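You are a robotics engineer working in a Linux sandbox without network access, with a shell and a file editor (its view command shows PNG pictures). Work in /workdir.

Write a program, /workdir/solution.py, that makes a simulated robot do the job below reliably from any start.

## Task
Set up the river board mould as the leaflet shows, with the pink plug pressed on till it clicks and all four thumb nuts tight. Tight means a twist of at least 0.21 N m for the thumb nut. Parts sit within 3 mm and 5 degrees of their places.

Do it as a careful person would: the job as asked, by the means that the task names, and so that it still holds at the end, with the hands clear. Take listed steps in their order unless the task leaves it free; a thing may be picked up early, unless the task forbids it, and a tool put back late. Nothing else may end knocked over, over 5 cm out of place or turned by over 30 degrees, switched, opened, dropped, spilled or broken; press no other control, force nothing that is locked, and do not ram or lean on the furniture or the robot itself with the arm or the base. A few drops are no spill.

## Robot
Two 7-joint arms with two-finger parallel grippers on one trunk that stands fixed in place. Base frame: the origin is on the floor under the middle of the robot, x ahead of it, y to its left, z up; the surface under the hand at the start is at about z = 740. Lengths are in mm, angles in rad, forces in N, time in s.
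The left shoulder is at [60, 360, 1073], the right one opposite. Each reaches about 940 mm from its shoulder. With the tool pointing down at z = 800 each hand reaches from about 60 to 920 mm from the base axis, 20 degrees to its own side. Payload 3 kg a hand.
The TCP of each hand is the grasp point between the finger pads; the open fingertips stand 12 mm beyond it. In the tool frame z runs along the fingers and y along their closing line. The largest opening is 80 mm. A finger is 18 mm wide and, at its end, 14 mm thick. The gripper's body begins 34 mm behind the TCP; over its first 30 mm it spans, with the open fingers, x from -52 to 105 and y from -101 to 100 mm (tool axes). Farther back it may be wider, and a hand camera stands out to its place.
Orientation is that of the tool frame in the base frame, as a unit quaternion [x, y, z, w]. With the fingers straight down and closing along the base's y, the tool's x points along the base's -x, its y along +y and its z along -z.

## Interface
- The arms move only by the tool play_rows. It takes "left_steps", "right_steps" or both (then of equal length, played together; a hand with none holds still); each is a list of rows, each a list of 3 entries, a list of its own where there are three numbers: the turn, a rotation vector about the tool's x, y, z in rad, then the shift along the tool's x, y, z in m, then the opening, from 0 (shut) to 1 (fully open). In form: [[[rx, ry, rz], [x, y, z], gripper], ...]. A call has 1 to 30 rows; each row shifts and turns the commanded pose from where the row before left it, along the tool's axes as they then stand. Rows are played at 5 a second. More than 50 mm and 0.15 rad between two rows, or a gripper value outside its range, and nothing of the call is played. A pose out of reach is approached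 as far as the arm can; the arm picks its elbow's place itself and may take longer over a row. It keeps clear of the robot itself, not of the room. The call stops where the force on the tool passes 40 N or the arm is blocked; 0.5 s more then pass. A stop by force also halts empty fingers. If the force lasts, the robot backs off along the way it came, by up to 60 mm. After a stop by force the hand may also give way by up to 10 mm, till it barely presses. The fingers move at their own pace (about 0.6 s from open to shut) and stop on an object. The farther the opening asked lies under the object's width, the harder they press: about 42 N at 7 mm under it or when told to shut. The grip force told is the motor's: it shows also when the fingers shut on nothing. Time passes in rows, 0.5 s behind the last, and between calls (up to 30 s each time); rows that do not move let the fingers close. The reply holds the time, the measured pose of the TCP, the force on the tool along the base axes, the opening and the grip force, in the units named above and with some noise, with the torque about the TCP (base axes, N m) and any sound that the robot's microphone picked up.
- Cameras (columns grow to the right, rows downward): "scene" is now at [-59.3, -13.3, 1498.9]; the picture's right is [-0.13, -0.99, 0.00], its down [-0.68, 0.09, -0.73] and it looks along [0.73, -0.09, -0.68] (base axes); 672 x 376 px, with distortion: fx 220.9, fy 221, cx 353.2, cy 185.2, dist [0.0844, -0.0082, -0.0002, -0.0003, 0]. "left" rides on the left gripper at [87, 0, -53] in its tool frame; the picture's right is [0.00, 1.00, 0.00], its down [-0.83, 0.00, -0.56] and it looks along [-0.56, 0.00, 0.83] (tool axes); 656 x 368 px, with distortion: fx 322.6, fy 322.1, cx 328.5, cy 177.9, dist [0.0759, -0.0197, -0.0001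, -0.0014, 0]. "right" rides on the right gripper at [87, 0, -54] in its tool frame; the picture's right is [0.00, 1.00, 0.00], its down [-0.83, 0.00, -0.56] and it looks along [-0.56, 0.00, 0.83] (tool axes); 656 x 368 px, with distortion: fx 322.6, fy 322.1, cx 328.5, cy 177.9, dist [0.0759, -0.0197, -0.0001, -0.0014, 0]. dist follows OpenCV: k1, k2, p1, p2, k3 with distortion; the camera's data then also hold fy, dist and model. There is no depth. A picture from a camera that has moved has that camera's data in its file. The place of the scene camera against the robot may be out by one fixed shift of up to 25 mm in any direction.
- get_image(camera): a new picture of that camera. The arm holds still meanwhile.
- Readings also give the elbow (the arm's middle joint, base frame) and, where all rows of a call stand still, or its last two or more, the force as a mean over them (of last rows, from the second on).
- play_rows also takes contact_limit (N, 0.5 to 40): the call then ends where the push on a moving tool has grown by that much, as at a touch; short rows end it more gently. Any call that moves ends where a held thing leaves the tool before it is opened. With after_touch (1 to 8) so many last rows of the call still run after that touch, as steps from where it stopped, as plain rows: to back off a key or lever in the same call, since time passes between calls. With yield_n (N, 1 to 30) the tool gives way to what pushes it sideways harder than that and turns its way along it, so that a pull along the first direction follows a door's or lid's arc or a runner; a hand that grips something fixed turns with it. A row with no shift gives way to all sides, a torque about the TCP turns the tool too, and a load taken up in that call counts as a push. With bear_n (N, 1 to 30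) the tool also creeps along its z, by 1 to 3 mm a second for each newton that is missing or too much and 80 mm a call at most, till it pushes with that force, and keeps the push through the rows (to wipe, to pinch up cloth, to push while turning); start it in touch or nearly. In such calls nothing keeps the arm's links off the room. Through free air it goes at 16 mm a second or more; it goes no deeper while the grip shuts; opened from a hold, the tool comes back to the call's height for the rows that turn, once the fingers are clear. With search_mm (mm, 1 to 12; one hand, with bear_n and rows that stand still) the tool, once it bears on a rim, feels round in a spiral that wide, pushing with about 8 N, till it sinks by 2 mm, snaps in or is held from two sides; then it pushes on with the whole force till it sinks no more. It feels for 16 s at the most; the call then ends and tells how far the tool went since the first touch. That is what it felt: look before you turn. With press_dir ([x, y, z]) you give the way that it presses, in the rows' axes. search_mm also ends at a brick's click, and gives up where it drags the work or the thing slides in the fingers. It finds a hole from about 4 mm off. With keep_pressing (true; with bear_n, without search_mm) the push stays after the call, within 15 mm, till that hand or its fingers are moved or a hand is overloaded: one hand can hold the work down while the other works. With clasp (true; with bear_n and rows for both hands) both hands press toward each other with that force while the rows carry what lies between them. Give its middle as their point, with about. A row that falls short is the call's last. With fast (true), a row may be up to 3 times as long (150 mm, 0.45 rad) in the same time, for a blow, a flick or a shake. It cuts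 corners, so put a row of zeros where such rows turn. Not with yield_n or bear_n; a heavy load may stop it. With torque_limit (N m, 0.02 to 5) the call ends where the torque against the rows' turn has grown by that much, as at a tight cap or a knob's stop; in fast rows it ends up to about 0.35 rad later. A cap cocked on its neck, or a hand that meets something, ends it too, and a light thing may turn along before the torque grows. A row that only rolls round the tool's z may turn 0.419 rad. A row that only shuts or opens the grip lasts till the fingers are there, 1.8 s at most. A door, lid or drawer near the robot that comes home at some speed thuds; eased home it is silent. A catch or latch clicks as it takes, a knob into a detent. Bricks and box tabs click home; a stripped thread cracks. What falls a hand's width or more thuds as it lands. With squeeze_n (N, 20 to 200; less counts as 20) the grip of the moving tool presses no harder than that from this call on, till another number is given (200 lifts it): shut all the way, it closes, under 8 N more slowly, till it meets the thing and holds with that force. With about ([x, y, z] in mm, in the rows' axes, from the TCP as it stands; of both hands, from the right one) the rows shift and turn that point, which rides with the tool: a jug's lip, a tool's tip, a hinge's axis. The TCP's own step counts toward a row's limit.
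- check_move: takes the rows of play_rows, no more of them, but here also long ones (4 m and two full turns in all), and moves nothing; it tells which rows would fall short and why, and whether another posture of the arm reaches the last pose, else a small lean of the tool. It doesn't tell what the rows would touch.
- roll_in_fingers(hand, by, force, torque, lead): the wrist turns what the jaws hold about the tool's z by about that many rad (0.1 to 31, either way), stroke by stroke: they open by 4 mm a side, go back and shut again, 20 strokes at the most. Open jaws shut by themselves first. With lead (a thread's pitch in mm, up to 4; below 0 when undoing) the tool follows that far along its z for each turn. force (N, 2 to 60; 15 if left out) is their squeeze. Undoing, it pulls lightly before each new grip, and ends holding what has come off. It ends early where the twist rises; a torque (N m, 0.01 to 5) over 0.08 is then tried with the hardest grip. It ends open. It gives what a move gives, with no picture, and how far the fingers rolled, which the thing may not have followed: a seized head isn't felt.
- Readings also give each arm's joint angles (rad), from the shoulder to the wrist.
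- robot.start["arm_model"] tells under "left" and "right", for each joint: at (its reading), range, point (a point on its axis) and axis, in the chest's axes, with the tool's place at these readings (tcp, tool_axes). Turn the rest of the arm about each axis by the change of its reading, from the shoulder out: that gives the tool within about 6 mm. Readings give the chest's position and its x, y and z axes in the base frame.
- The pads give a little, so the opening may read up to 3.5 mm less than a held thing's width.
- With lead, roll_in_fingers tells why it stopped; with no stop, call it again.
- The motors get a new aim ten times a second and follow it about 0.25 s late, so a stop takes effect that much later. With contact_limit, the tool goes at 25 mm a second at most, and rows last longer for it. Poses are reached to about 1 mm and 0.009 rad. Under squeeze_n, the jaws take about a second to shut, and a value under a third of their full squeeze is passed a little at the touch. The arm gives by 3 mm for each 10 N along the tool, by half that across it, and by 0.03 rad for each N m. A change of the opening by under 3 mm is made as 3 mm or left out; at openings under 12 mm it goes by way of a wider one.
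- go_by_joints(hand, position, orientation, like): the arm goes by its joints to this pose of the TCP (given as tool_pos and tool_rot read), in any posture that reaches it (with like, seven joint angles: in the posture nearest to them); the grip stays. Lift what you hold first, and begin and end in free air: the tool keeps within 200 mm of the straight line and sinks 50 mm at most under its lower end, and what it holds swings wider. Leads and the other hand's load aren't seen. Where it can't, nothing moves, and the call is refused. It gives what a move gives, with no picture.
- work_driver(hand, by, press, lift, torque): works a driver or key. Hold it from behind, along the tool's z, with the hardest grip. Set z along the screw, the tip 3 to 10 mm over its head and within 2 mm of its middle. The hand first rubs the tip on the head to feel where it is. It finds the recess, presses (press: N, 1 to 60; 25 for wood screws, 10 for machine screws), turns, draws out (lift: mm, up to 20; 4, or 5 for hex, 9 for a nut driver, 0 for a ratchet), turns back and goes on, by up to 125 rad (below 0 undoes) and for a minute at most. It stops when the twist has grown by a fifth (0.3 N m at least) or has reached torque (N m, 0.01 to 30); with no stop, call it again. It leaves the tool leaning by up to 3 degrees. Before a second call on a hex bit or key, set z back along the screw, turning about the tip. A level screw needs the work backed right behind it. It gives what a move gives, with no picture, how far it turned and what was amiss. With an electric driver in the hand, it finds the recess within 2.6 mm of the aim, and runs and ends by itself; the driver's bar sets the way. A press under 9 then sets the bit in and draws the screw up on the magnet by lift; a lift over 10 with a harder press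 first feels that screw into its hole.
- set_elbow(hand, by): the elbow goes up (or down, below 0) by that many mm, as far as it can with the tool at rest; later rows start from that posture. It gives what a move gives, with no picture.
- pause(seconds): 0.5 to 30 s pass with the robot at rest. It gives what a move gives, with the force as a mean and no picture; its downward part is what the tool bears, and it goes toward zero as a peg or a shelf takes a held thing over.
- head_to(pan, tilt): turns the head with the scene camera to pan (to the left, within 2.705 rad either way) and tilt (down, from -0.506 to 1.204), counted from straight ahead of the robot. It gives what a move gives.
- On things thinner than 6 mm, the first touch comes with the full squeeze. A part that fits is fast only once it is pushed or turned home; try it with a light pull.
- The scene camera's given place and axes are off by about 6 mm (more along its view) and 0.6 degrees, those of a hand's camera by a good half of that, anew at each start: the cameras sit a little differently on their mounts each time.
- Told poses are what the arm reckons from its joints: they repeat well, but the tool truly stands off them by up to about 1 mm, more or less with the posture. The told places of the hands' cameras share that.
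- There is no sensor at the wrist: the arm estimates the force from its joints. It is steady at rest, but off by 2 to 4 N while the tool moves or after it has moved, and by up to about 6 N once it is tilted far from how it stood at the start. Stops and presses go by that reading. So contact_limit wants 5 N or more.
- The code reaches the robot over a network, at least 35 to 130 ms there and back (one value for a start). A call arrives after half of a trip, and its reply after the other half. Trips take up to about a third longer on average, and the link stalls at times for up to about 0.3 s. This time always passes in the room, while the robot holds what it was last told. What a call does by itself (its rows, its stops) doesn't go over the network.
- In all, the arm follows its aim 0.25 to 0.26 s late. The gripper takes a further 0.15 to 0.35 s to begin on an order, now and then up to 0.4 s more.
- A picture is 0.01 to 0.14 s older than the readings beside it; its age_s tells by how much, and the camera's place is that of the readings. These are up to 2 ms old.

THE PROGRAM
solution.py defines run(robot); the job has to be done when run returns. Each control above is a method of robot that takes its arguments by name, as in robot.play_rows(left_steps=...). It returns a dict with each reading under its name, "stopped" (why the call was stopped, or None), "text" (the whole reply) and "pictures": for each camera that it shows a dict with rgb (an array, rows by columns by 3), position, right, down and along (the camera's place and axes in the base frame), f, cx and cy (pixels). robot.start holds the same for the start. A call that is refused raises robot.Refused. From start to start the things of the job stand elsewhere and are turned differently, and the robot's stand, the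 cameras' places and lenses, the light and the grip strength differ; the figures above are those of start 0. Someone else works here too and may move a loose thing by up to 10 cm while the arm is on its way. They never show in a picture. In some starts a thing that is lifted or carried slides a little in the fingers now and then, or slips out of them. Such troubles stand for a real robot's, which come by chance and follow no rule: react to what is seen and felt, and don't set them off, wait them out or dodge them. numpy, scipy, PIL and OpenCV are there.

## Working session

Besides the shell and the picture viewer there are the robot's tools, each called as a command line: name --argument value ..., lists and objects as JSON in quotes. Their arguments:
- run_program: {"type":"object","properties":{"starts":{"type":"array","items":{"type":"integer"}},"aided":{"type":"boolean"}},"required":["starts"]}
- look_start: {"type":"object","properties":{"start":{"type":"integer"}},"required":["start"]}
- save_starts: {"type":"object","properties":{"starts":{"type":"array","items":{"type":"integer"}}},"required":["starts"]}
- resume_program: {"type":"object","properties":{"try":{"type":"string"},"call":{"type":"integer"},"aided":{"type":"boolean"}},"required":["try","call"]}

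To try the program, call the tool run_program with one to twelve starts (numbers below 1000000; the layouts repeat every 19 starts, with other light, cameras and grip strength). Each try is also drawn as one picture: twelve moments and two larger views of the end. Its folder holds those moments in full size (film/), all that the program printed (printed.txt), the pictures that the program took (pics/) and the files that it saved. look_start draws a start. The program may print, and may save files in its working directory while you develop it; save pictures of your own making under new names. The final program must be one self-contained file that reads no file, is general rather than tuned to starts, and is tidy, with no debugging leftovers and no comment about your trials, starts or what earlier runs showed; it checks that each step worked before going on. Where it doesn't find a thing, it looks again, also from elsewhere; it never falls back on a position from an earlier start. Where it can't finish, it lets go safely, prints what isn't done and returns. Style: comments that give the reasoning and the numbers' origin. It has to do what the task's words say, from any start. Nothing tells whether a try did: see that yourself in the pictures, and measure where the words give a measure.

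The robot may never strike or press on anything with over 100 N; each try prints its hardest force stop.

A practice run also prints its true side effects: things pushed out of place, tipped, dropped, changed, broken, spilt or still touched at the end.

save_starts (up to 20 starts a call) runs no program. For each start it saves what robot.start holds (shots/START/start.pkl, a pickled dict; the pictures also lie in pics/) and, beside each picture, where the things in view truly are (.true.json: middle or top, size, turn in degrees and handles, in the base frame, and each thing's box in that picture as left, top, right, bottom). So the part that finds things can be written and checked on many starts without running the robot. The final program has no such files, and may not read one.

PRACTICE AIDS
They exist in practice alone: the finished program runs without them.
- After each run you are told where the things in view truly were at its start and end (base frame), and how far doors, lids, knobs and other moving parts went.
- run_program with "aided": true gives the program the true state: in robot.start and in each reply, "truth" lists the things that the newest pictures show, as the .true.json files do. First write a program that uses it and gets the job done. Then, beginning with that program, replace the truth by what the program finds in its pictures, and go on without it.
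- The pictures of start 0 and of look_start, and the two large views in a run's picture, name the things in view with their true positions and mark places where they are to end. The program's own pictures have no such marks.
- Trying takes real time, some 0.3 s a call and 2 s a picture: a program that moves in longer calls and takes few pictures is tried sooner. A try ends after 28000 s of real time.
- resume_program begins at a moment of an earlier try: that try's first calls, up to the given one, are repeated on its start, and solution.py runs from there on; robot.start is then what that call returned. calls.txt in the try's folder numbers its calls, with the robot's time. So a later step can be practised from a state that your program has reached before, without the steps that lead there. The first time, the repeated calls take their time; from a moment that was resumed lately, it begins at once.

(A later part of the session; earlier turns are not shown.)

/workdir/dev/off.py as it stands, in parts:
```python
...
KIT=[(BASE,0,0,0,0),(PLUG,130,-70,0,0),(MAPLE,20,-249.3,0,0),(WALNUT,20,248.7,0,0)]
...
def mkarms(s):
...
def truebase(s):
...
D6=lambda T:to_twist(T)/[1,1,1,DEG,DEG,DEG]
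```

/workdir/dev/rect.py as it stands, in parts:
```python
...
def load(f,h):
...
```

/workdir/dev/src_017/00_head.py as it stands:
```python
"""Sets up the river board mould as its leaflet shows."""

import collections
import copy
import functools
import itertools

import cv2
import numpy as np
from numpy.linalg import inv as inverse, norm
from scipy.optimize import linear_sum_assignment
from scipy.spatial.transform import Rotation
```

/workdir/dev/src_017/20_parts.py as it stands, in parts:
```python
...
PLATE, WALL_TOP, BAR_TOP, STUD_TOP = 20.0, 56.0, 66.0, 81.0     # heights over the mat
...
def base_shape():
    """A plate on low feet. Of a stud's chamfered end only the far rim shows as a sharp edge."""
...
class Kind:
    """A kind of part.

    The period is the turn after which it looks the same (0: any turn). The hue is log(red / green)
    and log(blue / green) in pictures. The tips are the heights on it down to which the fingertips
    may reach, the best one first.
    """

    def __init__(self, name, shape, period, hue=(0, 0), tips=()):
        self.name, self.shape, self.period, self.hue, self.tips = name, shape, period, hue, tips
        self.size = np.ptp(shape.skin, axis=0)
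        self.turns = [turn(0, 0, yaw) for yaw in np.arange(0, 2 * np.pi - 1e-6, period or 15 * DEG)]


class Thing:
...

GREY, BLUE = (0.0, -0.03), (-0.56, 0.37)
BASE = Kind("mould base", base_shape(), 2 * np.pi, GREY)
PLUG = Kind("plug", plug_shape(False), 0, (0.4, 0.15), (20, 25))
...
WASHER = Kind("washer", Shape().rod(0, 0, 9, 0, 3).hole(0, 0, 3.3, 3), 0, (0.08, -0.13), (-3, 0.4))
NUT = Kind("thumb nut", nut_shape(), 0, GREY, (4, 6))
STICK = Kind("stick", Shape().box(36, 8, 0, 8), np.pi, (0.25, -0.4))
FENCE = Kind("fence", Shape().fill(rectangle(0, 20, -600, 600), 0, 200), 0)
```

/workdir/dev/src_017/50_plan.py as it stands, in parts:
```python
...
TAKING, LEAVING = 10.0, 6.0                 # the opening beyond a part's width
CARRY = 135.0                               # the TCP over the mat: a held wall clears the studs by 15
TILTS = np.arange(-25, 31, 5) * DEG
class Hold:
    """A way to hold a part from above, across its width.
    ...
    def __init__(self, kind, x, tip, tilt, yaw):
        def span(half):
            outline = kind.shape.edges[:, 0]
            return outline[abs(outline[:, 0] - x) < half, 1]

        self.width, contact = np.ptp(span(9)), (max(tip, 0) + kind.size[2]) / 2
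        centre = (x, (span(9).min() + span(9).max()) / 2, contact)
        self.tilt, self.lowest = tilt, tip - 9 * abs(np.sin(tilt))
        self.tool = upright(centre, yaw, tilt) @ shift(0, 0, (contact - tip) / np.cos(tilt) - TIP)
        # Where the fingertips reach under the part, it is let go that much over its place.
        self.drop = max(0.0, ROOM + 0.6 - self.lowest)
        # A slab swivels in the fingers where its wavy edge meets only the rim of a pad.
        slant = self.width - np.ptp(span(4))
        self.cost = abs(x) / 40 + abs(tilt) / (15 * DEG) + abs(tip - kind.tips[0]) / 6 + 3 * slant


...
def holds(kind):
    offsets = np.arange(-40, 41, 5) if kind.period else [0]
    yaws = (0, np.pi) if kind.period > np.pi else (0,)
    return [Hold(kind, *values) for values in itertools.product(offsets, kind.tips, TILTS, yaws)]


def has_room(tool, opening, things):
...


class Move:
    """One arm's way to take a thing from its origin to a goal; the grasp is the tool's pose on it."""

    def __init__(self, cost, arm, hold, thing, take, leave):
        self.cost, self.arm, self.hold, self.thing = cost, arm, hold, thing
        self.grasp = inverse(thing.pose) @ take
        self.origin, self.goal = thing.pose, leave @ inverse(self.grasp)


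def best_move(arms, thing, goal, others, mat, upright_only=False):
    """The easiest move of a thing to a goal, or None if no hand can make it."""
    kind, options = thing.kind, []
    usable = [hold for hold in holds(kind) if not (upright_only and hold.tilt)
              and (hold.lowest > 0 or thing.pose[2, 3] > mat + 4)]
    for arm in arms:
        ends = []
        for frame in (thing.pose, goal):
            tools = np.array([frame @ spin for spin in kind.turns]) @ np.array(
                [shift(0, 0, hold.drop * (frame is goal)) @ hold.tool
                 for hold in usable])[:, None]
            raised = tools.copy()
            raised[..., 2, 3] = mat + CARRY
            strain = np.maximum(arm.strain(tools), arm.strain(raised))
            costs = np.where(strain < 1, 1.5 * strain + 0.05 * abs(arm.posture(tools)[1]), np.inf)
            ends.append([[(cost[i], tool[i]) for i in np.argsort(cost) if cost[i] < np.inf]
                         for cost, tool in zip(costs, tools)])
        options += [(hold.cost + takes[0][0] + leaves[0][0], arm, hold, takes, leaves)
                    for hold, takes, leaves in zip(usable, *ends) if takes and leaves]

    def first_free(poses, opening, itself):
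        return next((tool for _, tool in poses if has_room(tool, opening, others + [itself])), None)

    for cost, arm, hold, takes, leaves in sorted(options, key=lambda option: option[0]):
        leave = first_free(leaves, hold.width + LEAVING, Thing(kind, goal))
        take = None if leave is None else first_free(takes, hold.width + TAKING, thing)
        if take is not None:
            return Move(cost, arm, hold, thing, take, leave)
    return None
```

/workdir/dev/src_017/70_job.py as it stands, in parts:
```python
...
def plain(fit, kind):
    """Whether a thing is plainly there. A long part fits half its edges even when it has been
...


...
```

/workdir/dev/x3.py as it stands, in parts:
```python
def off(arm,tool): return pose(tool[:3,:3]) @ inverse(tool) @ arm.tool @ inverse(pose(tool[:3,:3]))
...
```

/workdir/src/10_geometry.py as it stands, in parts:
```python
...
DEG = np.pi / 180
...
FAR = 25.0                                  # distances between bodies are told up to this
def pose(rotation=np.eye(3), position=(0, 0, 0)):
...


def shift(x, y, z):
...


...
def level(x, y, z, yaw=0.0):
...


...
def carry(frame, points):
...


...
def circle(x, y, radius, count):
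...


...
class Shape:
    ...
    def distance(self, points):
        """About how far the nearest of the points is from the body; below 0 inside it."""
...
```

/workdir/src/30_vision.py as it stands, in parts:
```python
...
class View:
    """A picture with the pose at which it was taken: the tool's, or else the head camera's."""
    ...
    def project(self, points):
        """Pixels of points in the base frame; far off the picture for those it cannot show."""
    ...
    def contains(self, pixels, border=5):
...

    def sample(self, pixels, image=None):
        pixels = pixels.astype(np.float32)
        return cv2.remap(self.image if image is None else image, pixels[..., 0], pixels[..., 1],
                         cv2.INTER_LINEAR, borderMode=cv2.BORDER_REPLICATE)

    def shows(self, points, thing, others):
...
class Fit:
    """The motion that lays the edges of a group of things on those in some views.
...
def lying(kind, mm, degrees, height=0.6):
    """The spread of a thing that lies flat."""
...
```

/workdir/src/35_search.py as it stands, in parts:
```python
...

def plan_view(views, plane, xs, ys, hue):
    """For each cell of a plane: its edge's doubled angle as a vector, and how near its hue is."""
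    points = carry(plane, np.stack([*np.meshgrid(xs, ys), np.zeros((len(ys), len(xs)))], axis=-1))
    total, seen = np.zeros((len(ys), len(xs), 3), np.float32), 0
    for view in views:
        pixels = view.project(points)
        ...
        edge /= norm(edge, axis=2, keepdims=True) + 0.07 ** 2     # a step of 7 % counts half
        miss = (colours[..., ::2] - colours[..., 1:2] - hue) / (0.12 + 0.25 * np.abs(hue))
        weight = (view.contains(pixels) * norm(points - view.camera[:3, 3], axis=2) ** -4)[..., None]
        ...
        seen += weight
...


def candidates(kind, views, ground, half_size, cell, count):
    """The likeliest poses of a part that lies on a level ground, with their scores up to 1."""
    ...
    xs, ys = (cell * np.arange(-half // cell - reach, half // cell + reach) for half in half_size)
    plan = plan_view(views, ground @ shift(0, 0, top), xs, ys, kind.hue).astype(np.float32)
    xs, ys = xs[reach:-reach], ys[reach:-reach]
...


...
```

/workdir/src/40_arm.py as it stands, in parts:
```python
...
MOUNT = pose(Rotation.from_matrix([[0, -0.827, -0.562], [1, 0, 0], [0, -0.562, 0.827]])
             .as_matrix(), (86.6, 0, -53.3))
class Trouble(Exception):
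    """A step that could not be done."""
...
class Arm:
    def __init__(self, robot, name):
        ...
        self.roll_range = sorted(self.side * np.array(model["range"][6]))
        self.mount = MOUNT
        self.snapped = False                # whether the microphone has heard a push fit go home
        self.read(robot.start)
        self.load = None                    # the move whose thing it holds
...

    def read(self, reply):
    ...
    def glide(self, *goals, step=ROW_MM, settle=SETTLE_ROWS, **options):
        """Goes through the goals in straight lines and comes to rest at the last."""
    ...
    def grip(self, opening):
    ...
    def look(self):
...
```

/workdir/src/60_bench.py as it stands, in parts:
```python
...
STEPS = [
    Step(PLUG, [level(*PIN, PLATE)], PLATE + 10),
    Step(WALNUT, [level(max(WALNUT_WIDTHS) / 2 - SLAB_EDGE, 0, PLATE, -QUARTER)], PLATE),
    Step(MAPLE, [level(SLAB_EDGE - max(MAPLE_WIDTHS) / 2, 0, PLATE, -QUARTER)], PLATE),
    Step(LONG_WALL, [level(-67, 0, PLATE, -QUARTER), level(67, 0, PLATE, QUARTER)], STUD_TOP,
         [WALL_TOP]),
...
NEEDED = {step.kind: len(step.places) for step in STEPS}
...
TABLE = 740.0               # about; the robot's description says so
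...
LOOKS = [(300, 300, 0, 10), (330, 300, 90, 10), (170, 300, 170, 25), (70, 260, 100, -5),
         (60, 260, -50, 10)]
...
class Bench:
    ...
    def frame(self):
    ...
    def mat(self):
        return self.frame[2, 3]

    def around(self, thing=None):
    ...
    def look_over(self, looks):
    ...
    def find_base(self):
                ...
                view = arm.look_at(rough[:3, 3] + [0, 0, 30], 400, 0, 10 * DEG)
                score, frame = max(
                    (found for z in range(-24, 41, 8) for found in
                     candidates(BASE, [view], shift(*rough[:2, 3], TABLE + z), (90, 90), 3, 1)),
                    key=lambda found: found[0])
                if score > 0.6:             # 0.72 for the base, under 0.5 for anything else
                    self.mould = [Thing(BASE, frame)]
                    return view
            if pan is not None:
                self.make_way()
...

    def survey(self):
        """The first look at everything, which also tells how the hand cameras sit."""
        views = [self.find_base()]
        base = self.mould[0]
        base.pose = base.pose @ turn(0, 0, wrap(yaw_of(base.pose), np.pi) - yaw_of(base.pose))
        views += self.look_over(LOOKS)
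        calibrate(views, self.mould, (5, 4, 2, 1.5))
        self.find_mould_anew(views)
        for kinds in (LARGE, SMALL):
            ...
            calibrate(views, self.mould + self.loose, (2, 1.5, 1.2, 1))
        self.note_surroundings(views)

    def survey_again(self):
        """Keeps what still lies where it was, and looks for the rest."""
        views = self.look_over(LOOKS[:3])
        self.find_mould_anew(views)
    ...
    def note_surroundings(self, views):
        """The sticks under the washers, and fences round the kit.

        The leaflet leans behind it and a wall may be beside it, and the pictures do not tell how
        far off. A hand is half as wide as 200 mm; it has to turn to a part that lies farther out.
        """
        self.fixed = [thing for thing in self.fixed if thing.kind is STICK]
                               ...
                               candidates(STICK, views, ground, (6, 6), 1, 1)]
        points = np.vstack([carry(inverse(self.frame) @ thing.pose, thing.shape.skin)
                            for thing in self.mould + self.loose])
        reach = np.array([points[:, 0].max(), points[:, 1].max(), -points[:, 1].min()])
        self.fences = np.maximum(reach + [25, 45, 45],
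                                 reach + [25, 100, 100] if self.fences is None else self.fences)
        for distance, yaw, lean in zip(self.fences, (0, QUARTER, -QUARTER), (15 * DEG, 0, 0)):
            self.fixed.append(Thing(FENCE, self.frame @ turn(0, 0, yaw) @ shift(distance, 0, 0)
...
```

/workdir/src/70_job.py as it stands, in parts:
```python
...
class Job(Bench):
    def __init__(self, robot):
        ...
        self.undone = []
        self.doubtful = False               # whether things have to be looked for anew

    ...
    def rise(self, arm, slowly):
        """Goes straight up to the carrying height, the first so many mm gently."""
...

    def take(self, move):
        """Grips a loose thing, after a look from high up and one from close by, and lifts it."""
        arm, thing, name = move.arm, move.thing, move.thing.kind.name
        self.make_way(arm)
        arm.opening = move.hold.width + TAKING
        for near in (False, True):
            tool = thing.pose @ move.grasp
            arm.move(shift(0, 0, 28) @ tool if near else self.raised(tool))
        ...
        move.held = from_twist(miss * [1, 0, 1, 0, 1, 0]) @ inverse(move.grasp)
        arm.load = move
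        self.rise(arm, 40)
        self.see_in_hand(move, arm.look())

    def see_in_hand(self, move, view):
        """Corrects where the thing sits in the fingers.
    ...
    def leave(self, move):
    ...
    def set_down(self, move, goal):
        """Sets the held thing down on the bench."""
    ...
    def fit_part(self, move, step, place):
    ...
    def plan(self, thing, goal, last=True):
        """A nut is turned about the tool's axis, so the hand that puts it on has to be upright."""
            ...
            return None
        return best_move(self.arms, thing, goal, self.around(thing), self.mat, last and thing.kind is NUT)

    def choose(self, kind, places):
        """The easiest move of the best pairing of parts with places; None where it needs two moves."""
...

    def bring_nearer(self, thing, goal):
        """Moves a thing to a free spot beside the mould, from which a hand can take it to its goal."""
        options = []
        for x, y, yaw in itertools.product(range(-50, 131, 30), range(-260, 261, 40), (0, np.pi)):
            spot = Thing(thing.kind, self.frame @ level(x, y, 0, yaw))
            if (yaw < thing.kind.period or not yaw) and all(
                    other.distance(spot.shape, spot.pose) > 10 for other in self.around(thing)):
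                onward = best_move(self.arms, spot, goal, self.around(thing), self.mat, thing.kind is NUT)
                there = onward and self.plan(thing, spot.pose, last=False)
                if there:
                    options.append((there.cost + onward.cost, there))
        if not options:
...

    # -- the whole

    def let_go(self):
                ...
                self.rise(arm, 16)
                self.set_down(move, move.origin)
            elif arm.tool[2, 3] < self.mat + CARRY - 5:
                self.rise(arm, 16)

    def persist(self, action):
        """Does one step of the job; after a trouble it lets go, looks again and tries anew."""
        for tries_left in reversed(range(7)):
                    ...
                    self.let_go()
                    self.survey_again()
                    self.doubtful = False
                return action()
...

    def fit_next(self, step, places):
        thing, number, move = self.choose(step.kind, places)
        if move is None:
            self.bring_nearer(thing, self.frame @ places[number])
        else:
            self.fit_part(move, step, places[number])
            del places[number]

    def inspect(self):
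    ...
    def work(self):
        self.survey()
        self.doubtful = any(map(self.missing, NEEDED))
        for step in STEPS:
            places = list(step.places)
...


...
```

```bash
cd /workdir; cat > dev/mv.py <<'E'
import glob,re,numpy as np
for f in sorted(glob.glob('/workdir/runs/*/log.txt')):
    L=open(f).read().split('\n'); prev=None; why=''; cur=''
    for i,l in enumerate(L):
        if l.startswith('# ===='): cur=l[7:50]
        if 'TROUBLE' in l: why=l[10:70]
        if l.startswith('# stock'):
            now=[(n,np.array(eval(v))) for n,v in re.findall(r'(\w+ ?)(\[[-\d,]+\])',L[i+1]) if n not in('fenc','stic')]
            if prev and 'not where' in why:
                for n,v in now:
                    c=[p for m,p in prev if m==n]
                    if c and min(np.linalg.norm((p-v)[:2]) for p in c)>6:
                        print(f.split('/')[3],cur,'|',n,v,'was',[p.tolist() for p in c])
            prev=now
E
python3 dev/mv.py; grep -A1 "^# stock" runs/018_start32/log.txt | head -5 | cut -c1-700; grep -h -i "someone\|moved" runs/*/printed.txt | head
```

```text
012_start0 press block [ -36. -315.] -> [  0. -55.] ri | pres [  0 -54  40  -2] was [[-35, 315, 0, 0], [-35, -316, 0, 0]]
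012_start1 walnut slab [ 20. 249.] -> [-34.8   0. ] ri | waln [ 76 263   0  -1] was [[20, 249, 0, 0]]
012_start1 thumb nut [ 10. 180.] -> [67. 55.] right [  | thum [ 11 182   1 -90] was [[-38, -372, 0, 0], [-15, -432, 0, 0], [-15, 431, 1, 0], [-38, 372, 1, 0]]
015_start19 long wall [ 45. 187.] -> [-67.   0.] left [ | long [  36  245    1 -178] was [[45, -186, 0, 0], [45, 186, 1, -180]]
017_start22 clamp bar [ 91. 370.] -> [  0. -55.] left [ | clam [  90 -370    8    0] was [[91, 370, 9, 0], [91, 370, 9, 0]]
017_start22 STAGE thumb nut | thum [ -16 -432    1    0] was [[-34, 372, 0, 0], [-34, 372, 0, -1], [-34, 372, 0, 0]]
017_start22 STAGE thumb nut | thum [ -38 -373    1    0] was [[-34, 372, 0, 0], [-34, 372, 0, -1], [-34, 372, 0, 0]]
018_start27 thumb nut [-50. 180.] -> [67. 55.] right [  | thum [ 46 193   0   0] was [[-38, 372, 0, 0], [-15, 431, 0, 0], [-15, -431, 1, 0], [-38, -372, 1, 0]]
018_start32 walnut slab [ 19. 249.] -> [-35.   0.] righ | waln [ 79 229   0   0] was [[20, 249, 0, 0]]
# stock 289s [ 709.82 -175.81  752.07    0.     -0.01   -1.3 ] {} [ 0.8  -2.13 -6.17  0.02 -0.32 -0.32] [ 2.06  0.49 -2.02 -0.09 -0.08 -0.05]
#    long[45,-186,0,0] long[45,186,1,-180] mapl[20,-250,0,0] waln[20,249,0,0] clam[90,371,8,0] clam[90,-371,8,0] end [115,316,0,0] end [115,-315,0,0] pres[-35,316,0,0] pres[-35,-315,0,0] plug[130,-70,0,0] thum[-15,432,1,0] thum[-38,373,1,0] thum[-15,-432,0,0] thum[-38,-372,0,0] wash[55,-429,8,0] wash[120,-429,9,0] wash[120,429,9,0] wash[55,429,9,0] stic[55,-429,0,1] stic[120,-429,0,1] stic[120,429,0,1] stic[55,429,0,1] fenc[210,0,0,0] fenc[0,545,0,90] fenc[0,-545,0,-90]
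--
# stock 24s [ 710.25 -176.07  752.07   -0.      0.     -1.23] {} [ 0.8  -2.13 -6.17  0.02 -0.32 -0.32] [ 2.06  0.49 -2.02 -0.09 -0.08 -0.05]
#    long[45,-186,0,0] long[45,186,0,180] mapl[20,-249,0,0] clam[91,370,8,0] clam[90,-370,8,0] end [116,315,0,0] end [115,-315,1,0] pres[-35,315,0,0] pres[-35,-315,-1,0] thum[-14,431,0,0] thum[-38,372,0,0] thum[-16,-431,-1,0] thum[-38,-372,0,0] wash[54,-428,8,0] wash[119,-429,9,0] wash[121,428,8,0] wash[56,428,8,0] waln[79,229,0,0] stic[54,-429,0,1] stic[119,-429,0,1] stic[120,429,0,1] stic[55,429,0,1] fenc[212,0,0,0] fenc[0,545,0,90] fenc[0,-545,0,-90]
```

```bash
cd /workdir; cp -r src dev/src_018; cat > dev/mc.py <<'E'
exec(open('/workdir/dev/off.py').read())
def mkjob(s):
    class R: start=pickle.load(open(f'/workdir/shots/{s%19}/start.pkl','rb'))
    j=Job(R); B=truebase(s)
    T=[Thing(k,B@level(x,y,z,a)) for k,x,y,z,a in KIT]
    j.mould=T[:1]; j.loose=T[1:]
    j.fixed=[Thing(STICK,B@level(x,y,0)) for x in(55,120) for y in(428,-428)]
    j.note_surroundings([])
    return j
def scenario(seed):
    r=np.random.default_rng(seed); s=int(r.integers(19)); j=mkjob(s); B=j.frame
    n=int(r.integers(len(STEPS)))
    for st in STEPS[:n]:
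        for p in st.places:
            t=next(t for t in j.loose if t.kind is st.kind); j.loose.remove(t); t.pose=B@p; j.mould.append(t)
    st=STEPS[n]; c=[t for t in j.loose if t.kind is st.kind]; t=c[int(r.integers(len(c)))]; P=t.pose
    for _ in range(300):
        a=r.uniform(0,2*np.pi); d=r.uniform(40,100)
        Q=shift(d*np.cos(a),d*np.sin(a),0)@P; Q[2,3]=j.mat
        pts=carry(inverse(B)@Q,t.shape.skin)
        if pts[:,0].max()<205 and pts[:,0].min()>-190 and all(o.distance(t.shape,Q)>8 for o in j.around(t) if o.kind is not FENCE): break
    else: return None
    t.pose=Q; j.note_surroundings([])
    return s,j,st,t
if __name__=='__main__':
    res=collections.defaultdict(collections.Counter)
    for seed in range(int(sys.argv[1]),int(sys.argv[2])):
        sc=scenario(seed)
        if not sc: continue
        s,j,st,t=sc; t0=time.time()
        ok=any(j.plan(t,j.frame@p) for p in st.places)
        how='direct' if ok else 'stage' if best_move(j.arms,t,t.pose,j.around(t),j.mat) else 'hemmed' if best_move(j.arms,t,t.pose,j.mould+j.fixed,j.mat) else 'mould/fence' if best_move(j.arms,t,t.pose,[],j.mat) else 'reach'
        res[t.kind.name][how]+=1
        if how not in('direct','stage'): print(seed,s,t.kind.name,how,D6(inverse(j.frame)@t.pose)[:2].round(),t.pose[:2,3].round(),'%.1f'%(time.time()-t0),flush=True)
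    for k,v in res.items(): print(k,dict(v))
E
time python3 dev/mc.py 0 300
```

```text
2 15 maple slab hemmed [  73. -230.] [ 814. -377.] 5.1
20 16 maple slab hemmed [ -26. -240.] [ 679. -394.] 7.1
30 2 maple slab hemmed [ -21. -230.] [ 678. -384.] 6.9
36 7 walnut slab hemmed [-52. 244.] [670.  90.] 7.6
44 12 walnut slab hemmed [ 68. 237.] [762. 119.] 3.4
47 1 clamp bar mould/fence [112. 459.] [854. 274.] 2.5
57 1 clamp bar mould/fence [ 91. 464.] [833. 280.] 2.7
58 9 maple slab hemmed [ -21. -240.] [ 698. -364.] 7.8
59 14 press block hemmed [ 63. 322.] [786. 169.] 5.1
60 3 maple slab hemmed [  62. -240.] [ 758. -402.] 7.3
83 14 maple slab hemmed [  94. -225.] [ 798. -379.] 5.2
84 12 clamp bar mould/fence [  85. -463.] [ 815. -579.] 4.3
91 13 maple slab hemmed [ -26. -273.] [ 679. -449.] 5.9
92 8 press block hemmed [ 54. 335.] [776. 211.] 4.8
94 0 maple slab hemmed [  78. -234.] [ 793. -344.] 5.5
103 10 maple slab hemmed [ -45. -226.] [ 639. -378.] 7.3
104 13 washer reach [ 129. -381.] [ 832. -560.] 0.0
108 0 washer reach [166. 468.] [857. 360.] 0.0
111 9 walnut slab hemmed [ 74. 238.] [793. 114.] 2.0
116 4 walnut slab hemmed [ 86. 225.] [808.  62.] 1.0
132 16 walnut slab hemmed [ 72. 241.] [802.  82.] 1.5
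142 0 plug mould/fence [193. -23.] [ 901. -129.] 0.0
152 13 walnut slab hemmed [-50. 230.] [663.  55.] 7.1
167 14 walnut slab hemmed [-53. 243.] [668.  94.] 6.1
170 15 washer reach [117. 352.] [858. 205.] 0.0
172 6 walnut slab hemmed [-25. 228.] [715.  96.] 3.9
181 13 washer reach [175. 381.] [891. 202.] 0.0
182 14 walnut slab hemmed [ 65. 243.] [785.  90.] 2.1
185 5 walnut slab hemmed [-39. 233.] [683.  98.] 5.8
196 4 washer reach [ 103. -522.] [ 851. -684.] 0.0
198 7 washer reach [183. 467.] [905. 313.] 0.0
203 6 washer reach [165. 458.] [913. 319.] 0.0
209 13 maple slab hemmed [  68. -245.] [ 773. -422.] 8.4
217 14 washer reach [113. 349.] [837. 194.] 0.0
219 2 clamp bar mould/fence [103. 458.] [814. 302.] 4.5
229 10 washer reach [ 178. -424.] [ 855. -584.] 0.0
234 8 washer reach [ 109. -371.] [ 844. -494.] 0.0
236 10 washer reach [195. 390.] [900. 229.] 0.0
241 8 walnut slab hemmed [-27. 274.] [696. 148.] 4.2
255 3 washer reach [137. 355.] [864. 188.] 0.0
256 8 clamp bar mould/fence [109. 466.] [829. 342.] 4.5
262 14 washer reach [124. 373.] [849. 218.] 0.0
265 14 maple slab hemmed [ -32. -231.] [ 672. -381.] 6.9
269 17 maple slab hemmed [ -31. -231.] [ 673. -376.] 7.2
273 2 walnut slab hemmed [ 71. 237.] [778.  82.] 2.6
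295 3 walnut slab hemmed [-12. 225.] [707.  66.] 5.3
press block {'direct': 39, 'hemmed': 2}
end wall {'direct': 35}
maple slab {'hemmed': 12, 'direct': 12}
plug {'direct': 27, 'mould/fence': 1}
thumb nut {'direct': 42}
washer {'direct': 30, 'reach': 13}
walnut slab {'direct': 10, 'hemmed': 13, 'stage': 2}
clamp bar {'direct': 28, 'mould/fence': 5}
long wall {'direct': 29}
real	3m1.572s
user	2m59.590s
sys	0m2.083s
```

```bash
cd /workdir; for f in runs/*/log.txt; do awk -v F=$(basename $(dirname $f)) '/^# ====/{cur=substr($0,8,40)} /left the tool/{s=$0; sub(/F \[.*stopped in/,"..",s); print F, cur, "|", substr(s,1,100)}' $f; done; echo; for f in runs/01[2-8]*/log.txt; do echo -n "$(basename $(dirname $f)):$(grep -c '^# ====' $f) "; done; echo; sed -n 760,775p runs/018_start28/log.txt | cut -c1-220; grep -A1 "^# stock" runs/018_start28/log.txt | tail -1
```

```text
008_start0 maple slab [34.  0.] right [ 0.  3. 19.] | 88 play {right: 10} t 172.6 [ 736.2 -360.1  886.6] .. row 7 (right hand): the held thing left the to
008_start0 maple slab [34.  0.] right [ 0.  3. 19.] | # TROUBLE the right hand did not get where it should: stopped in row 7 (right hand): the held thing 
010_start0 maple slab [34.  0.] right [ 0.  3. 19.] | 81 play {right: 9} t 168.7 [ 736.2 -358.3  812.2] .. row 8 (right hand): the held thing left the too
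010_start0 clamp bar [  0. -55.] right [-20.   0.   | 281 play {right: 9} t 575.6 [ 790.9 -479.7  809.9] .. row 5 (right hand): the held thing left the to
012_start0 clamp bar [ 89. 372.] -> [ 0. 55.] left  | 277 play {left: 13} t 521.0 [719.1  44.3 887. ] .. row 7 (left hand): the held thing left the tool; 
015_start21 maple slab [  20. -249.] -> [34.2  0. ]  | 78 play {right: 11} t 175.5 [ 710.7 -399.4  855.3] .. row 8 (right hand): the held thing left the to
017_start22 walnut slab [-35.  -1.] -> [-35.   0.] r | 110 play {right: 10} t 245.6 [ 673.6 -174.3  885.5] .. row 10 (right hand): the held thing left the 
017_start24 maple slab [  20. -250.] -> [34.2  0. ]  | 80 play {right: 11} t 178.4 [ 713.9 -382.8  879.5] .. row 9 (right hand): the held thing left the to
018_start28 STAGE thumb nut | 449 play {left: 17} t 1301.6 [700.1  59.8 878.8] .. row 11 (left hand): the held thing left the tool

012_start0:13 012_start1:23 012_start15:7 014_start19:0 014_start21:0 014_start22:0 014_start23:0 014_start24:0 014_start25:0 014_start26:0 014_start34:0 015_start19:22 015_start21:25 015_start34:22 017_start21:20 017_start22:28 017_start23:21 017_start24:21 018_start25:20 018_start26:21 018_start27:24 018_start28:20 018_start29:21 018_start30:20 018_start31:0 018_start32:8 
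  fit 201 take thumb nut 1 sup 0.91 n 92 [ 0.09  0.14 -0.16 -0.    0.    0.  ] +- [0.48 0.18 0.43 0.05 0.05 0.  ] 0.0s
445 play {left: 10, contact_limit: 10} t 1294.5 [683.1 248.3 767.5] F [-1.6  1.9  1.9] J [0.2 0.7 0. ]  gap 37.6 0.1  
446 play {left: 3} t 1296.1 [683.1 248.4 767.4] F [-1.6  1.9  1.9] J [0.2 0.7 0. ]  gap 26.6 30.9  
447 play {left: 11} t 1298.9 [682.9 248.4 885.9] F [-0.3  2.5 -0.8] J [0.2 0.5 0. ]  gap 26.6 31.1  
448 image left
  fit 202 <genexpr> thumb nut 1 sup 0.61 n 65 [-0.01  0.04 -0.01 -0.01 -0.01 -0.  ] +- [0.18 0.2  0.13 0.29 0.15 0.  ] 0.0s
  fit 203 <genexpr> thumb nut 1 sup 0.92 n 66 [-1.95  0.17  0.57  0.02  1.4  -0.  ] +- [1.22 0.16 0.7  0.46 0.92 0.  ] 0.0s
# held [-2.42  0.17  0.2   0.02  1.4  -0.  ] sup 0.61 0.92
449 play {left: 17} t 1301.6 [700.1  59.8 878.8] F [-1.8  2.2 -0.9] J [0.2 0.7 0.3]  gap 0.0 23.5 stopped in row 11 (left hand): the held thing left the tool; the commanded pose is now the measured one heard: thud
# TROUBLE set_down the part slipped out of the left hand
450 play {left: 5} t 1303.2 [699.9  59.6 894.8] F [-1.5  1.3 -1.3] J [0.2 0.7 0.3]  gap 0.0 24.4  
451 play {left: 15} t 1306.8 [ 439.8  450.2 1032.7] F [-0.8 -0.2  0.9] J [-0.2 -0.4 -0. ]  gap 0.0 24.4  
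452 play {right: 8} t 1309.0 [ 666.8 -423.9  979.4] F [-0.6  1.2  1.3] J [-0.1  0.4 -0.1]  gap 79.6 0.0  
453 image right
454 play {right: 15} t 1312.7 [ 692.1 -518.2  979.6] F [ 0.2  1.7 -0.1] J [-0.3  0.4  0.1]  gap 79.6 0.0  
455 image right
#    thum[-22,208,0,0] stic[60,-429,0,1] stic[126,-428,0,1] stic[56,428,0,1] stic[121,429,0,1] fenc[210,0,0,0] fenc[0,545,0,90] fenc[0,-546,0,-90]
```

```bash
cd /workdir; grep -n "sample(" src/*; python3 - <<'E'
import re
def sub(f,a,b):
    s=open('src/'+f).read(); assert s.count(a)==1,(f,a,s.count(a)); open('src/'+f,'w').write(s.replace(a,b))
sub('30_vision.py','''    def sample(self, pixels, image=None):
        pixels = pixels.astype(np.float32)
        return cv2.remap(self.image if image is None else image, pixels[..., 0], pixels[..., 1],
                         cv2.INTER_LINEAR, borderMode=cv2.BORDER_REPLICATE)
''','''    def sample(self, pixels):
        pixels = pixels.astype(np.float32)
        colours = cv2.remap(self.image, pixels[..., 0], pixels[..., 1], cv2.INTER_LINEAR,
                            borderMode=cv2.BORDER_REPLICATE)
        return colours * self.arm.gain if self.arm else colours
''')
sub('40_arm.py','''        self.mount = MOUNT
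''','''        self.mount = MOUNT
        self.gain = np.ones(3, np.float32)  # evens out the camera's brightness and colour cast
''')
sub('20_parts.py','''    and log(blue / green) in pictures. The tips are the heights on it down to which the fingertips
    may reach, the best one first.
    """

    def __init__(self, name, shape, period, hue=(0, 0), tips=()):
        self.name, self.shape, self.period, self.hue, self.tips = name, shape, period, hue, tips
''','''    and log(blue / green) in pictures, give or take the cast. The tips are the heights on it down
    to which the fingertips may reach, the best one first.
    """

    def __init__(self, name, shape, period, hue=(0, 0), tips=(), cast=0.12):
        self.name, self.shape, self.period, self.tips = name, shape, period, tips
        self.hue, self.hue_spread = hue, cast + 0.25 * np.abs(hue)
''')
sub('20_parts.py','''BASE = Kind("mould base", base_shape(), 2 * np.pi, GREY)''','''WHITE = (225, 222, 215)                     # the base in a picture without a cast
BASE = Kind("mould base", base_shape(), 2 * np.pi, GREY, cast=0.3)    # sought before that is known''')
sub('35_search.py','def plan_view(views, plane, xs, ys, hue):','def plan_view(views, plane, xs, ys, kind):')
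sub('35_search.py','(colours[..., ::2] - colours[..., 1:2] - hue) / (0.12 + 0.25 * np.abs(hue))','(colours[..., ::2] - colours[..., 1:2] - kind.hue) / kind.hue_spread')
sub('35_search.py','xs, ys, kind.hue)','xs, ys, kind)')
E
cat > dev/b5.py <<'E'
exec(open('/workdir/dev/off.py').read())
out=[]
def test(s,p,B):
    c=candidates(BASE,[View(None,p)],shift(600,0,TABLE),(300,600),4,3)
    d=[round(norm((f-B)[:2,3])) for _,f in c]
    out.append((s,d[0],round(float(c[0][0]),2),d[1],round(float(c[1][0]),2),d[2],round(float(c[2][0]),2)))
for s in list(range(19))+list(range(1000,1040)):
    st=pickle.load(open(f'/workdir/shots/{s}/start.pkl','rb'))
    test(s,st['pictures']['scene'],truebase(s))
print(sorted(out,key=lambda o:-o[1])[:6]); print(sorted(out,key=lambda o:o[2])[:6])
for d in sorted(glob.glob('/workdir/runs/01[78]_*')):
    s=int(d.split('start')[1]); B=truebase(s); arms=mkarms(s)
    f=[f for f in sorted(glob.glob(d+'/pics/*t.json')) if '/000_' not in f][0]; h=f[:-5].split('_')[-1]
    p=json.load(open(f)); p['rgb']=np.array(Image.open(f[:-4]+'png').convert('RGB'))
    a=arms[h]; a.tool=pose(Rotation.from_matrix(np.array([p['right'],p['down'],p['along']]).T).as_matrix(),p['position'])@inverse(MOUNT)
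    v=View(a,p); r=[]
    for off in((0,0),(0,250),(0,-250),(200,0),(-200,0)):
        score,frame=max((found for z in range(-24,41,8) for found in candidates(BASE,[v],shift(*B[:2,3]+off,TABLE+z),(90,90),3,1)),key=lambda f:f[0])
        fit=Fit([Thing(BASE,frame)],[v],[],lying(BASE,3,1,4)); r.append((round(float(score),2),round(float(fit.support),2),fit.count))
    print(s,r)
E
python3 dev/b5.py
```

```text
src/30_vision.py:40:    def sample(self, pixels, image=None):
src/30_vision.py:92:            colours = sum(view.sample(line + k * tangent[:, None]) for k in (-1, 0, 1)) / 3
src/35_search.py:14:        colours = np.log(view.sample(pixels) + 5)
[(1010, 39, 0.92, 57, 0.8, 37, 0.8), (1038, 39, 0.94, 58, 0.79, 33, 0.78), (14, 38, 0.91, 40, 0.78, 62, 0.77), (16, 38, 0.9, 57, 0.78, 42, 0.77), (1005, 34, 0.92, 50, 0.79, 41, 0.78), (1011, 34, 0.92, 26, 0.77, 56, 0.76)]
[(1016, 19, 0.85, 228, 0.77, 372, 0.77), (1, 4, 0.9, 36, 0.8, 20, 0.78), (3, 20, 0.9, 36, 0.78, 35, 0.75), (6, 30, 0.9, 35, 0.78, 49, 0.77), (16, 38, 0.9, 57, 0.78, 42, 0.77), (14, 38, 0.91, 40, 0.78, 62, 0.77)]
21 [(0.97, 0.9, 501), (0.74, 0.3, 612), (0.74, 0.43, 542), (0.69, 0.25, 676), (0.35, 0.39, 302)]
22 [(0.92, 0.96, 687), (0.65, 0.44, 433), (0.66, 0.32, 590), (0.65, 0.32, 644), (0.41, 0.21, 484)]
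23 [(0.96, 0.97, 503), (0.74, 0.44, 571), (0.69, 0.3, 610), (0.67, 0.25, 688), (0.35, 0.37, 302)]
24 [(0.97, 0.96, 499), (0.7, 0.29, 605), (0.71, 0.26, 609), (0.75, 0.41, 667), (0.36, 0.23, 423)]
25 [(0.96, 0.97, 688), (0.77, 0.34, 603), (0.75, 0.3, 602), (0.7, 0.49, 690), (0.37, 0.06, 436)]
26 [(0.98, 0.94, 501), (0.75, 0.28, 609), (0.74, 0.3, 608), (0.67, 0.26, 688), (0.36, 0.14, 426)]
27 [(0.98, 0.96, 501), (0.8, 0.42, 609), (0.75, 0.34, 606), (0.69, 0.27, 688), (0.36, 0.19, 424)]
28 [(0.98, 0.97, 502), (0.76, 0.36, 599), (0.72, 0.31, 611), (0.69, 0.24, 688), (0.36, 0.17, 423)]
29 [(0.98, 0.85, 689), (0.77, 0.36, 599), (0.75, 0.29, 603), (0.7, 0.48, 667), (0.37, 0.24, 443)]
30 [(0.97, 0.97, 688), (0.73, 0.36, 579), (0.75, 0.43, 577), (0.69, 0.24, 664), (0.38, 0.33, 430)]
31 [(0.82, 0.92, 501), (0.67, 0.34, 606), (0.63, 0.25, 580), (0.56, 0.21, 669), (0.27, 0.41, 309)]
32 [(0.97, 0.92, 686), (0.75, 0.33, 599), (0.73, 0.32, 603), (0.69, 0.22, 689), (0.38, 0.23, 441)]
```

```bash
cd /workdir; cat > dev/sub.py <<'E'
def sub(f,a,b):
    s=open('/workdir/src/'+f).read(); assert s.count(a)==1,(f,a,s.count(a)); open('/workdir/src/'+f,'w').write(s.replace(a,b))
E
python3 - <<'E'
exec(open('/workdir/dev/sub.py').read())
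B='60_bench.py'; J='70_job.py'; P='50_plan.py'
sub(B,'''        return self.frame[2, 3]
''','''        return self.frame[2, 3] if self.mould else TABLE
''')
sub(B,'''                score, frame = max(
                    (found for z in range(-24, 41, 8) for found in
                     candidates(BASE, [view], shift(*rough[:2, 3], TABLE + z), (90, 90), 3, 1)),
                    key=lambda found: found[0])
                if score > 0.6:             # 0.72 for the base, under 0.5 for anything else
                    self.mould = [Thing(BASE, frame)]
                    return view
''','''                _, frame = max(
                    (found for z in range(-24, 41, 8) for found in
                     candidates(BASE, [view], shift(*rough[:2, 3], TABLE + z), (90, 90), 3, 1)),
                    key=lambda found: found[0])
                if plain(Fit([Thing(BASE, frame)], [view], [], lying(BASE, 3, 1, 4)), BASE):
                    self.mould = [Thing(BASE, frame)]
                    return view
''')
sub(B,'''    def survey(self):
        """The first look at everything, which also tells how the hand cameras sit."""
''','''    def balance_colours(self, views):
        """Sets each hand camera's gains by the base, which is white and as yet bare."""
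        spots = carry(self.frame, np.c_[circle(0, 0, 50, 60), np.full(60, PLATE)])[None]
        for arm in self.arms:
            colours = np.vstack([view.sample(view.project(spots))[view.contains(view.project(spots))]
                                 for view in views if view.arm is arm])
            if len(colours):
                arm.gain *= WHITE / np.median(colours, axis=0)

    def survey(self):
        """The first look at everything, which also tells how the hand cameras sit."""
''')
sub(B,'''        views += self.look_over(LOOKS)
''','''        views += self.look_over(LOOKS)
        self.balance_colours(views)
''')
sub(B,'''        self.note_surroundings(views)

    def survey_again''','''        self.note_surroundings(views)
        if any(map(self.missing, NEEDED)):
            self.survey_again()

    def survey_again''')
sub(B,'''        The leaflet leans behind it and a wall may be beside it, and the pictures do not tell how
        far off. A hand is half as wide as 200 mm; it has to turn to a part that lies farther out.
        """''','''        The leaflet leans behind the kit and the room's wall may be beside it; the pictures do not
        tell how far off. So a hand keeps within 100 mm, half its width, of the kit as it lay at
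        first. For a part that has come to lie farther out it may go only as far as it has to.
        """''')
sub(B,'''        points = np.vstack([carry(inverse(self.frame) @ thing.pose, thing.shape.skin)
                            for thing in self.mould + self.loose])
        reach = np.array([points[:, 0].max(), points[:, 1].max(), -points[:, 1].min()])
        self.fences = np.maximum(reach + [25, 45, 45],
                                 reach + [25, 100, 100] if self.fences is None else self.fences)
''','''        first = self.fences is None
        limits = [] if first else [self.fences]
        for thing in self.mould + self.loose:
            x, y, _ = carry(inverse(self.frame) @ thing.pose, thing.shape.skin).T
            aside = 100 if first or thing.kind.period else 45     # at a round part it can turn
            limits.append([x.max() + 25, y.max() + aside, aside - y.min()])
        self.fences = np.max(limits, axis=0)
''')

sub(P,'''        self.tilt, self.lowest = tilt, tip - 9 * abs(np.sin(tilt))
''','''        self.tilt, self.lowest = tilt, tip - 9 * abs(np.sin(tilt))
        self.balanced = abs(x) <= 40        # farther from its middle a lifted part would droop
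''')
sub(P,'''    offsets = np.arange(-40, 41, 5) if kind.period else [0]
    yaws = (0, np.pi) if kind.period > np.pi else (0,)
    return [Hold(kind, *values) for values in itertools.product(offsets, kind.tips, TILTS, yaws)]
''','''    """All holds of a kind of part, the best first."""
    offsets = [x for x in (*range(-40, 41, 5), 55, -55, 70, -70, 95, -95)
               if abs(x) < kind.size[0] / 2 - 10 and kind.period or not x]
    yaws = (0, np.pi) if kind.period > np.pi else (0,)
    ways = list(itertools.product(offsets, kind.tips, TILTS, yaws))
    if kind is WASHER:                      # flat on the mat, the pads' lower corners have to do
        ways += [(-5 * np.sign(tilt), kind.tips[1] + 9 * abs(np.sin(tilt)), tilt, 0)
                 for tilt in TILTS if tilt]
    return sorted((Hold(kind, *way) for way in ways), key=lambda hold: hold.cost)
''')
sub(P,'''class Move:
    """One arm's way to take a thing from its origin to a goal; the grasp is the tool's pose on it."""
''','''def ease(thing, others):
    """The cost of the best upright hold that has room to lift a thing, wherever the arms are."""
    return next((hold.cost for hold in holds(thing.kind) if hold.balanced and not hold.tilt and any(
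        has_room(thing.pose @ spin @ hold.tool, hold.width + TAKING, others)
        for spin in thing.kind.turns)), np.inf)


class Move:
    """One arm's way to take a thing from its origin to a goal; the grasp is the tool's pose on it."""
''')
sub(P,'''        self.origin, self.goal = thing.pose, leave @ inverse(self.grasp)
''','''        self.origin, self.goal = thing.pose, leave @ inverse(self.grasp)
        self.held = inverse(self.grasp)     # the thing in the tool's frame, as last seen
        self.seat = None                    # the goal in the mould's frame, if it lies there
''')
sub(P,'''def best_move(arms, thing, goal, others, mat, upright_only=False):
    """The easiest move of a thing to a goal, or None if no hand can make it."""
    kind, options = thing.kind, []
    usable = [hold for hold in holds(kind) if not (upright_only and hold.tilt)
              and (hold.lowest > 0 or thing.pose[2, 3] > mat + 4)]
''','''def best_move(arms, thing, goal, others, mat, suits):
    """The easiest move of a thing to a goal by a hold that suits, or None if there is none."""
    kind, options = thing.kind, []
    usable = [hold for hold in holds(kind)
              if suits(hold) and (hold.lowest > 0 or thing.pose[2, 3] > mat + 4)]
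''')

sub(J,'''    def take(self, move):
        """Grips a loose thing, after a look from high up and one from close by, and lifts it."""
''','''    def grasp(self, move):
        """Grips a loose thing, after a look from high up and one from close by."""
''')
sub(J,'''        arm.load = move
        self.rise(arm, 40)
        self.see_in_hand(move, arm.look())
''','''
    def take(self, move):
        self.grasp(move)
        move.arm.load = move
        self.rise(move.arm, 40)
        self.see_in_hand(move, move.arm.look())
''')
sub(J,'''        return best_move(self.arms, thing, goal, self.around(thing), self.mat, last and thing.kind is NUT)
''','''        return best_move(self.arms, thing, goal, self.around(thing), self.mat,
                         lambda hold: hold.balanced and not (hold.tilt and last and thing.kind is NUT))
''')
sub(J,'''        for x, y, yaw in itertools.product(range(-50, 131, 30), range(-260, 261, 40), (0, np.pi)):
            spot = Thing(thing.kind, self.frame @ level(x, y, 0, yaw))
            if (yaw < thing.kind.period or not yaw) and all(
                    other.distance(spot.shape, spot.pose) > 10 for other in self.around(thing)):
                onward = best_move(self.arms, spot, goal, self.around(thing), self.mat, thing.kind is NUT)
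                there = onward and self.plan(thing, spot.pose, last=False)
                if there:
''','''        for x, y, yaw in itertools.product(range(-50, 131, 30), range(-260, 261, 40), (0, np.pi)):
            spot = self.frame @ level(x, y, 0, yaw)
            if (yaw < thing.kind.period or not yaw) and self.vacant(thing, spot, 10):
                with supposed(thing, spot):
                    onward = self.plan(thing, goal)
                there = onward and self.plan(thing, spot, last=False)
                if there:
''')
sub(J,'''    def bring_nearer(self, thing, goal):''','''    def vacant(self, thing, spot, room):
        return all(other.distance(thing.shape, spot) > room for other in self.around(thing))

    def bring_nearer(self, thing, goal):''')
sub(J,'''    # -- the whole
''','''    def make_room(self, thing):
        """Slides a thing that is hemmed in, or a neighbour, till the fingers find room beside it.

        The mat bears what slides, so it can be held by an end that sticks out.
        """
        options, before = [], ease(thing, self.around(thing))
        for other in self.loose:
            if other.pose[2, 3] < self.mat + 4 and other.distance(thing.shape, thing.pose) < FAR:
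                for way, (x, y) in itertools.product((12, 20, 30, 40), circle(0, 0, 1, 8)):
                    spot = other.pose @ shift(way * x, way * y, 0)
                    if self.vacant(other, spot, 4):
                        with supposed(other, spot):
                            after = ease(thing, self.around(thing))
                        if after < before:
                            options.append((after + way / 40, other, spot))
        for _, other, spot in sorted(options, key=lambda option: option[0])[:20]:
            move = best_move(self.arms, other, spot, self.around(other), self.mat, lambda hold: True)
            if move:
                self.grasp(move)
                tool = shift(*(spot - other.pose)[:2, 3], 0) @ move.arm.aim
                move.arm.glide(shift(0, 0, 1.5) @ move.arm.aim, shift(0, 0, 1.5) @ tool, tool,
                               step=4, contact_limit=10)
                other.pose = move.arm.tool @ move.held
                return self.leave(move)
        raise Trouble(f"there is no room for the fingers round the {thing.kind.name}")

    # -- the whole
''')
sub(J,'''                self.set_down(move, move.origin)
            elif arm.tool[2, 3] < self.mat + CARRY - 5:
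                self.rise(arm, 16)
''','''                self.set_down(move, move.origin)
            elif arm.tool[2, 3] < self.mat + CARRY - 5:
                if arm.opening == 0:
                    arm.grip(arm.gap + LEAVING)
                self.rise(arm, 16)
''')
sub(J,'''                    self.survey_again()
                    self.doubtful = False''','''                    if self.fences is None:
                        self.survey()
                    else:
                        self.survey_again()
                    self.doubtful = False''')
sub(J,'''        self.doubtful = False               # whether things have to be looked for anew''','''        self.doubtful = True                # whether things have to be looked for''')
sub(J,'''        self.survey()
        self.doubtful = any(map(self.missing, NEEDED))
        for step in STEPS:''','''        for step in STEPS:''')
sub(J,'''        if move is None:
            self.bring_nearer(thing, self.frame @ places[number])
        else:
            self.fit_part(move, step, places[number])
            del places[number]
''','''        if move:
            self.fit_part(move, step, places[number])
            del places[number]
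        elif self.plan(thing, thing.pose, last=False):
            self.bring_nearer(thing, self.frame @ places[number])
        else:
            self.make_room(thing)
''')
sub('20_parts.py','''GREY, BLUE =''','''@contextlib.contextmanager
def supposed(thing, frame):
    """Lets a thing lie elsewhere for a while, in thought."""
    actual, thing.pose = thing.pose, frame
    yield
    thing.pose = actual


GREY, BLUE =''')
sub('00_head.py','import copy\n','import contextlib\nimport copy\n')
E
cat > dev/mc2.py <<'E'
import sys
__name__='x'; exec(open('/workdir/dev/mc.py').read())
for h in holds(WASHER):
    if abs(h.tool[0,3])>3 and abs(abs(h.tilt)-15*DEG)<.01:
        c=carry(h.tool,[[9,0,12],[-9,0,12]]); print(h.tilt/DEG,h.lowest,h.cost,h.width,c)
class Stop(Exception): pass
def g(s,m): s.m=m; raise Stop
Job.grasp=g
res=collections.defaultdict(collections.Counter)
for seed in eval(sys.argv[1]):
    s,j,st,t=scenario(seed); t0=time.time(); log=[]; B=inverse(j.frame); p0=D6(B@t.pose)[:2].round()
    for _ in range(5):
        if any(j.plan(t,j.frame@p) for p in st.places): log.append('OK'); break
        try:
            if j.plan(t,t.pose,last=False): k='stage'; j.bring_nearer(t,j.frame@st.places[0])
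            else: k='slide'; j.make_room(t)
        except Stop:
            m=j.m; log.append(f"{k} {m.thing.kind.name[:6]} {D6(B@m.goal)[:2].round()} x{m.hold.tool[0,3]:.0f} t{m.hold.tilt/DEG:.0f}"); m.thing.pose=shift(0,0,-m.hold.drop)@m.goal
        except Trouble as e: log.append('FAIL '+str(e)[:20]); break
    print(seed,t.kind.name,p0,*log,'%.0fs'%(time.time()-t0),flush=True)
E
time python3 dev/mc2.py "[2,20,36,44,47,59,83,84,91,92,103,104,108,116,142,152,170,181,196,198,203,209,236,241,295]"
```

```text
2 maple slab [  73. -230.] slide long w [  45. -166.] x0 t0 OK 14s
20 maple slab [ -26. -240.] slide maple  [ -35. -249.] x-95 t0 OK 18s
36 walnut slab [-52. 244.] slide walnut [-43. 252.] x-70 t0 OK 11s
44 walnut slab [ 68. 237.] slide long w [ 45. 174.] x0 t0 OK 15s
47 clamp bar [112. 459.] OK 0s
59 press block [ 63. 322.] FAIL there is no room for 50s
83 maple slab [  94. -225.] slide long w [  45. -156.] x-5 t0 OK 15s
84 clamp bar [  85. -463.] OK 0s
91 maple slab [ -26. -273.] slide maple  [ -26. -261.] x55 t0 OK 10s
92 press block [ 54. 335.] FAIL there is no room for 40s
103 maple slab [ -45. -226.] slide maple  [ -66. -247.] x-70 t0 OK 14s
104 washer [ 129. -381.] OK 0s
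108 washer [166. 468.] FAIL there is no room for 9s
116 walnut slab [ 86. 225.] slide long w [ 24. 165.] x5 t-5 OK 13s
142 plug [193. -23.] FAIL there is no room for 1s
152 walnut slab [-50. 230.] slide walnut [-50. 250.] x-70 t0 OK 11s
170 washer [117. 352.] OK 0s
181 washer [175. 381.] OK 0s
196 washer [ 103. -522.] FAIL there is no room for 4s
198 washer [183. 467.] FAIL there is no room for 6s
203 washer [165. 458.] FAIL there is no room for 5s
209 maple slab [  68. -245.] FAIL there is no room for 63s
236 washer [195. 390.] OK 0s
241 walnut slab [-27. 274.] slide walnut [-27. 254.] x-95 t0 OK 11s
295 walnut slab [-12. 225.] slide walnut [-12. 255.] x-95 t0 OK 15s
real	5m25.953s
user	5m7.175s
sys	0m18.767s
```

```bash
cd /workdir; python3 - <<'E'
exec(open('/workdir/dev/sub.py').read())
B='60_bench.py'; J='70_job.py'; P='50_plan.py'
s=open('src/'+P).read(); a=s.index('def ease('); b=s.index('class Move:'); open('src/'+P,'w').write(s[:a]+s[b:])
sub(P,'''        self.tilt, self.lowest = tilt, tip - 9 * abs(np.sin(tilt))
''','''        self.x, self.tilt, self.lowest = x, tilt, tip - 9 * abs(np.sin(tilt))
''')
sub(P,'''    """All holds of a kind of part, the best first."""
''','')
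sub(P,'''    return sorted((Hold(kind, *way) for way in ways), key=lambda hold: hold.cost)''','''    return [Hold(kind, *way) for way in ways]''')
sub(J,'''        options, before = [], ease(thing, self.around(thing))
''','''        options = []
''')
sub(J,'''                        with supposed(other, spot):
                            after = ease(thing, self.around(thing))
                        if after < before:
                            options.append((after + way / 40, other, spot))
''','''                        with supposed(other, spot):     # a few holds are enough to judge by
                            lift = best_move(self.arms, thing, thing.pose, self.around(thing), self.mat,
                                             lambda hold: hold.balanced and hold.x % 20 == 0)
                        if lift:
                            options.append((lift.cost + way / 40, other, spot))
''')
E
sed -i 's/    if abs(h.tool\[0,3\])>3 and abs/    if abs(h.x)>3 and abs/' dev/mc2.py
time python3 dev/mc2.py "[2,20,59,91,92,209,30,58,60,94,111,132,167,172]"
```

```text
-14.999999999999998 0.3999999999999999 2.6332971078392773 17.97689712907895 [[-3.66  0.    0.4 ]
 [13.73  0.    5.06]]
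14.999999999999998 0.3999999999999999 3.734422202782271 17.97689712907895 [[-13.73   0.     5.06]
 [  3.66   0.     0.4 ]]
2 maple slab [  73. -230.] slide long w [  45. -166.] x0 t0 OK 18s
20 maple slab [ -26. -240.] slide long w [  53. -178.] x0 t0 OK 23s
59 press block [ 63. 322.] FAIL there is no room for 50s
91 maple slab [ -26. -273.] slide maple  [ -26. -261.] x55 t0 OK 22s
92 press block [ 54. 335.] FAIL there is no room for 35s
209 maple slab [  68. -245.] FAIL there is no room for 73s
30 maple slab [ -21. -230.] slide long w [  45. -166.] x0 t0 OK 24s
58 maple slab [ -21. -240.] slide long w [  53. -178.] x0 t0 OK 28s
60 maple slab [  62. -240.] slide long w [  53. -178.] x0 t0 OK 23s
94 maple slab [  78. -234.] slide long w [  59. -172.] x0 t0 OK 19s
111 walnut slab [ 74. 238.] slide long w [ 45. 174.] x0 t0 OK 35s
132 walnut slab [ 72. 241.] slide long w [ 37. 178.] x5 t-5 OK 24s
167 walnut slab [-53. 243.] slide walnut [-53. 255.] x-70 t0 OK 18s
172 walnut slab [-25. 228.] slide walnut [-25. 248.] x-95 t0 OK 25s
real	6m57.453s
user	6m39.150s
sys	0m18.229s
```

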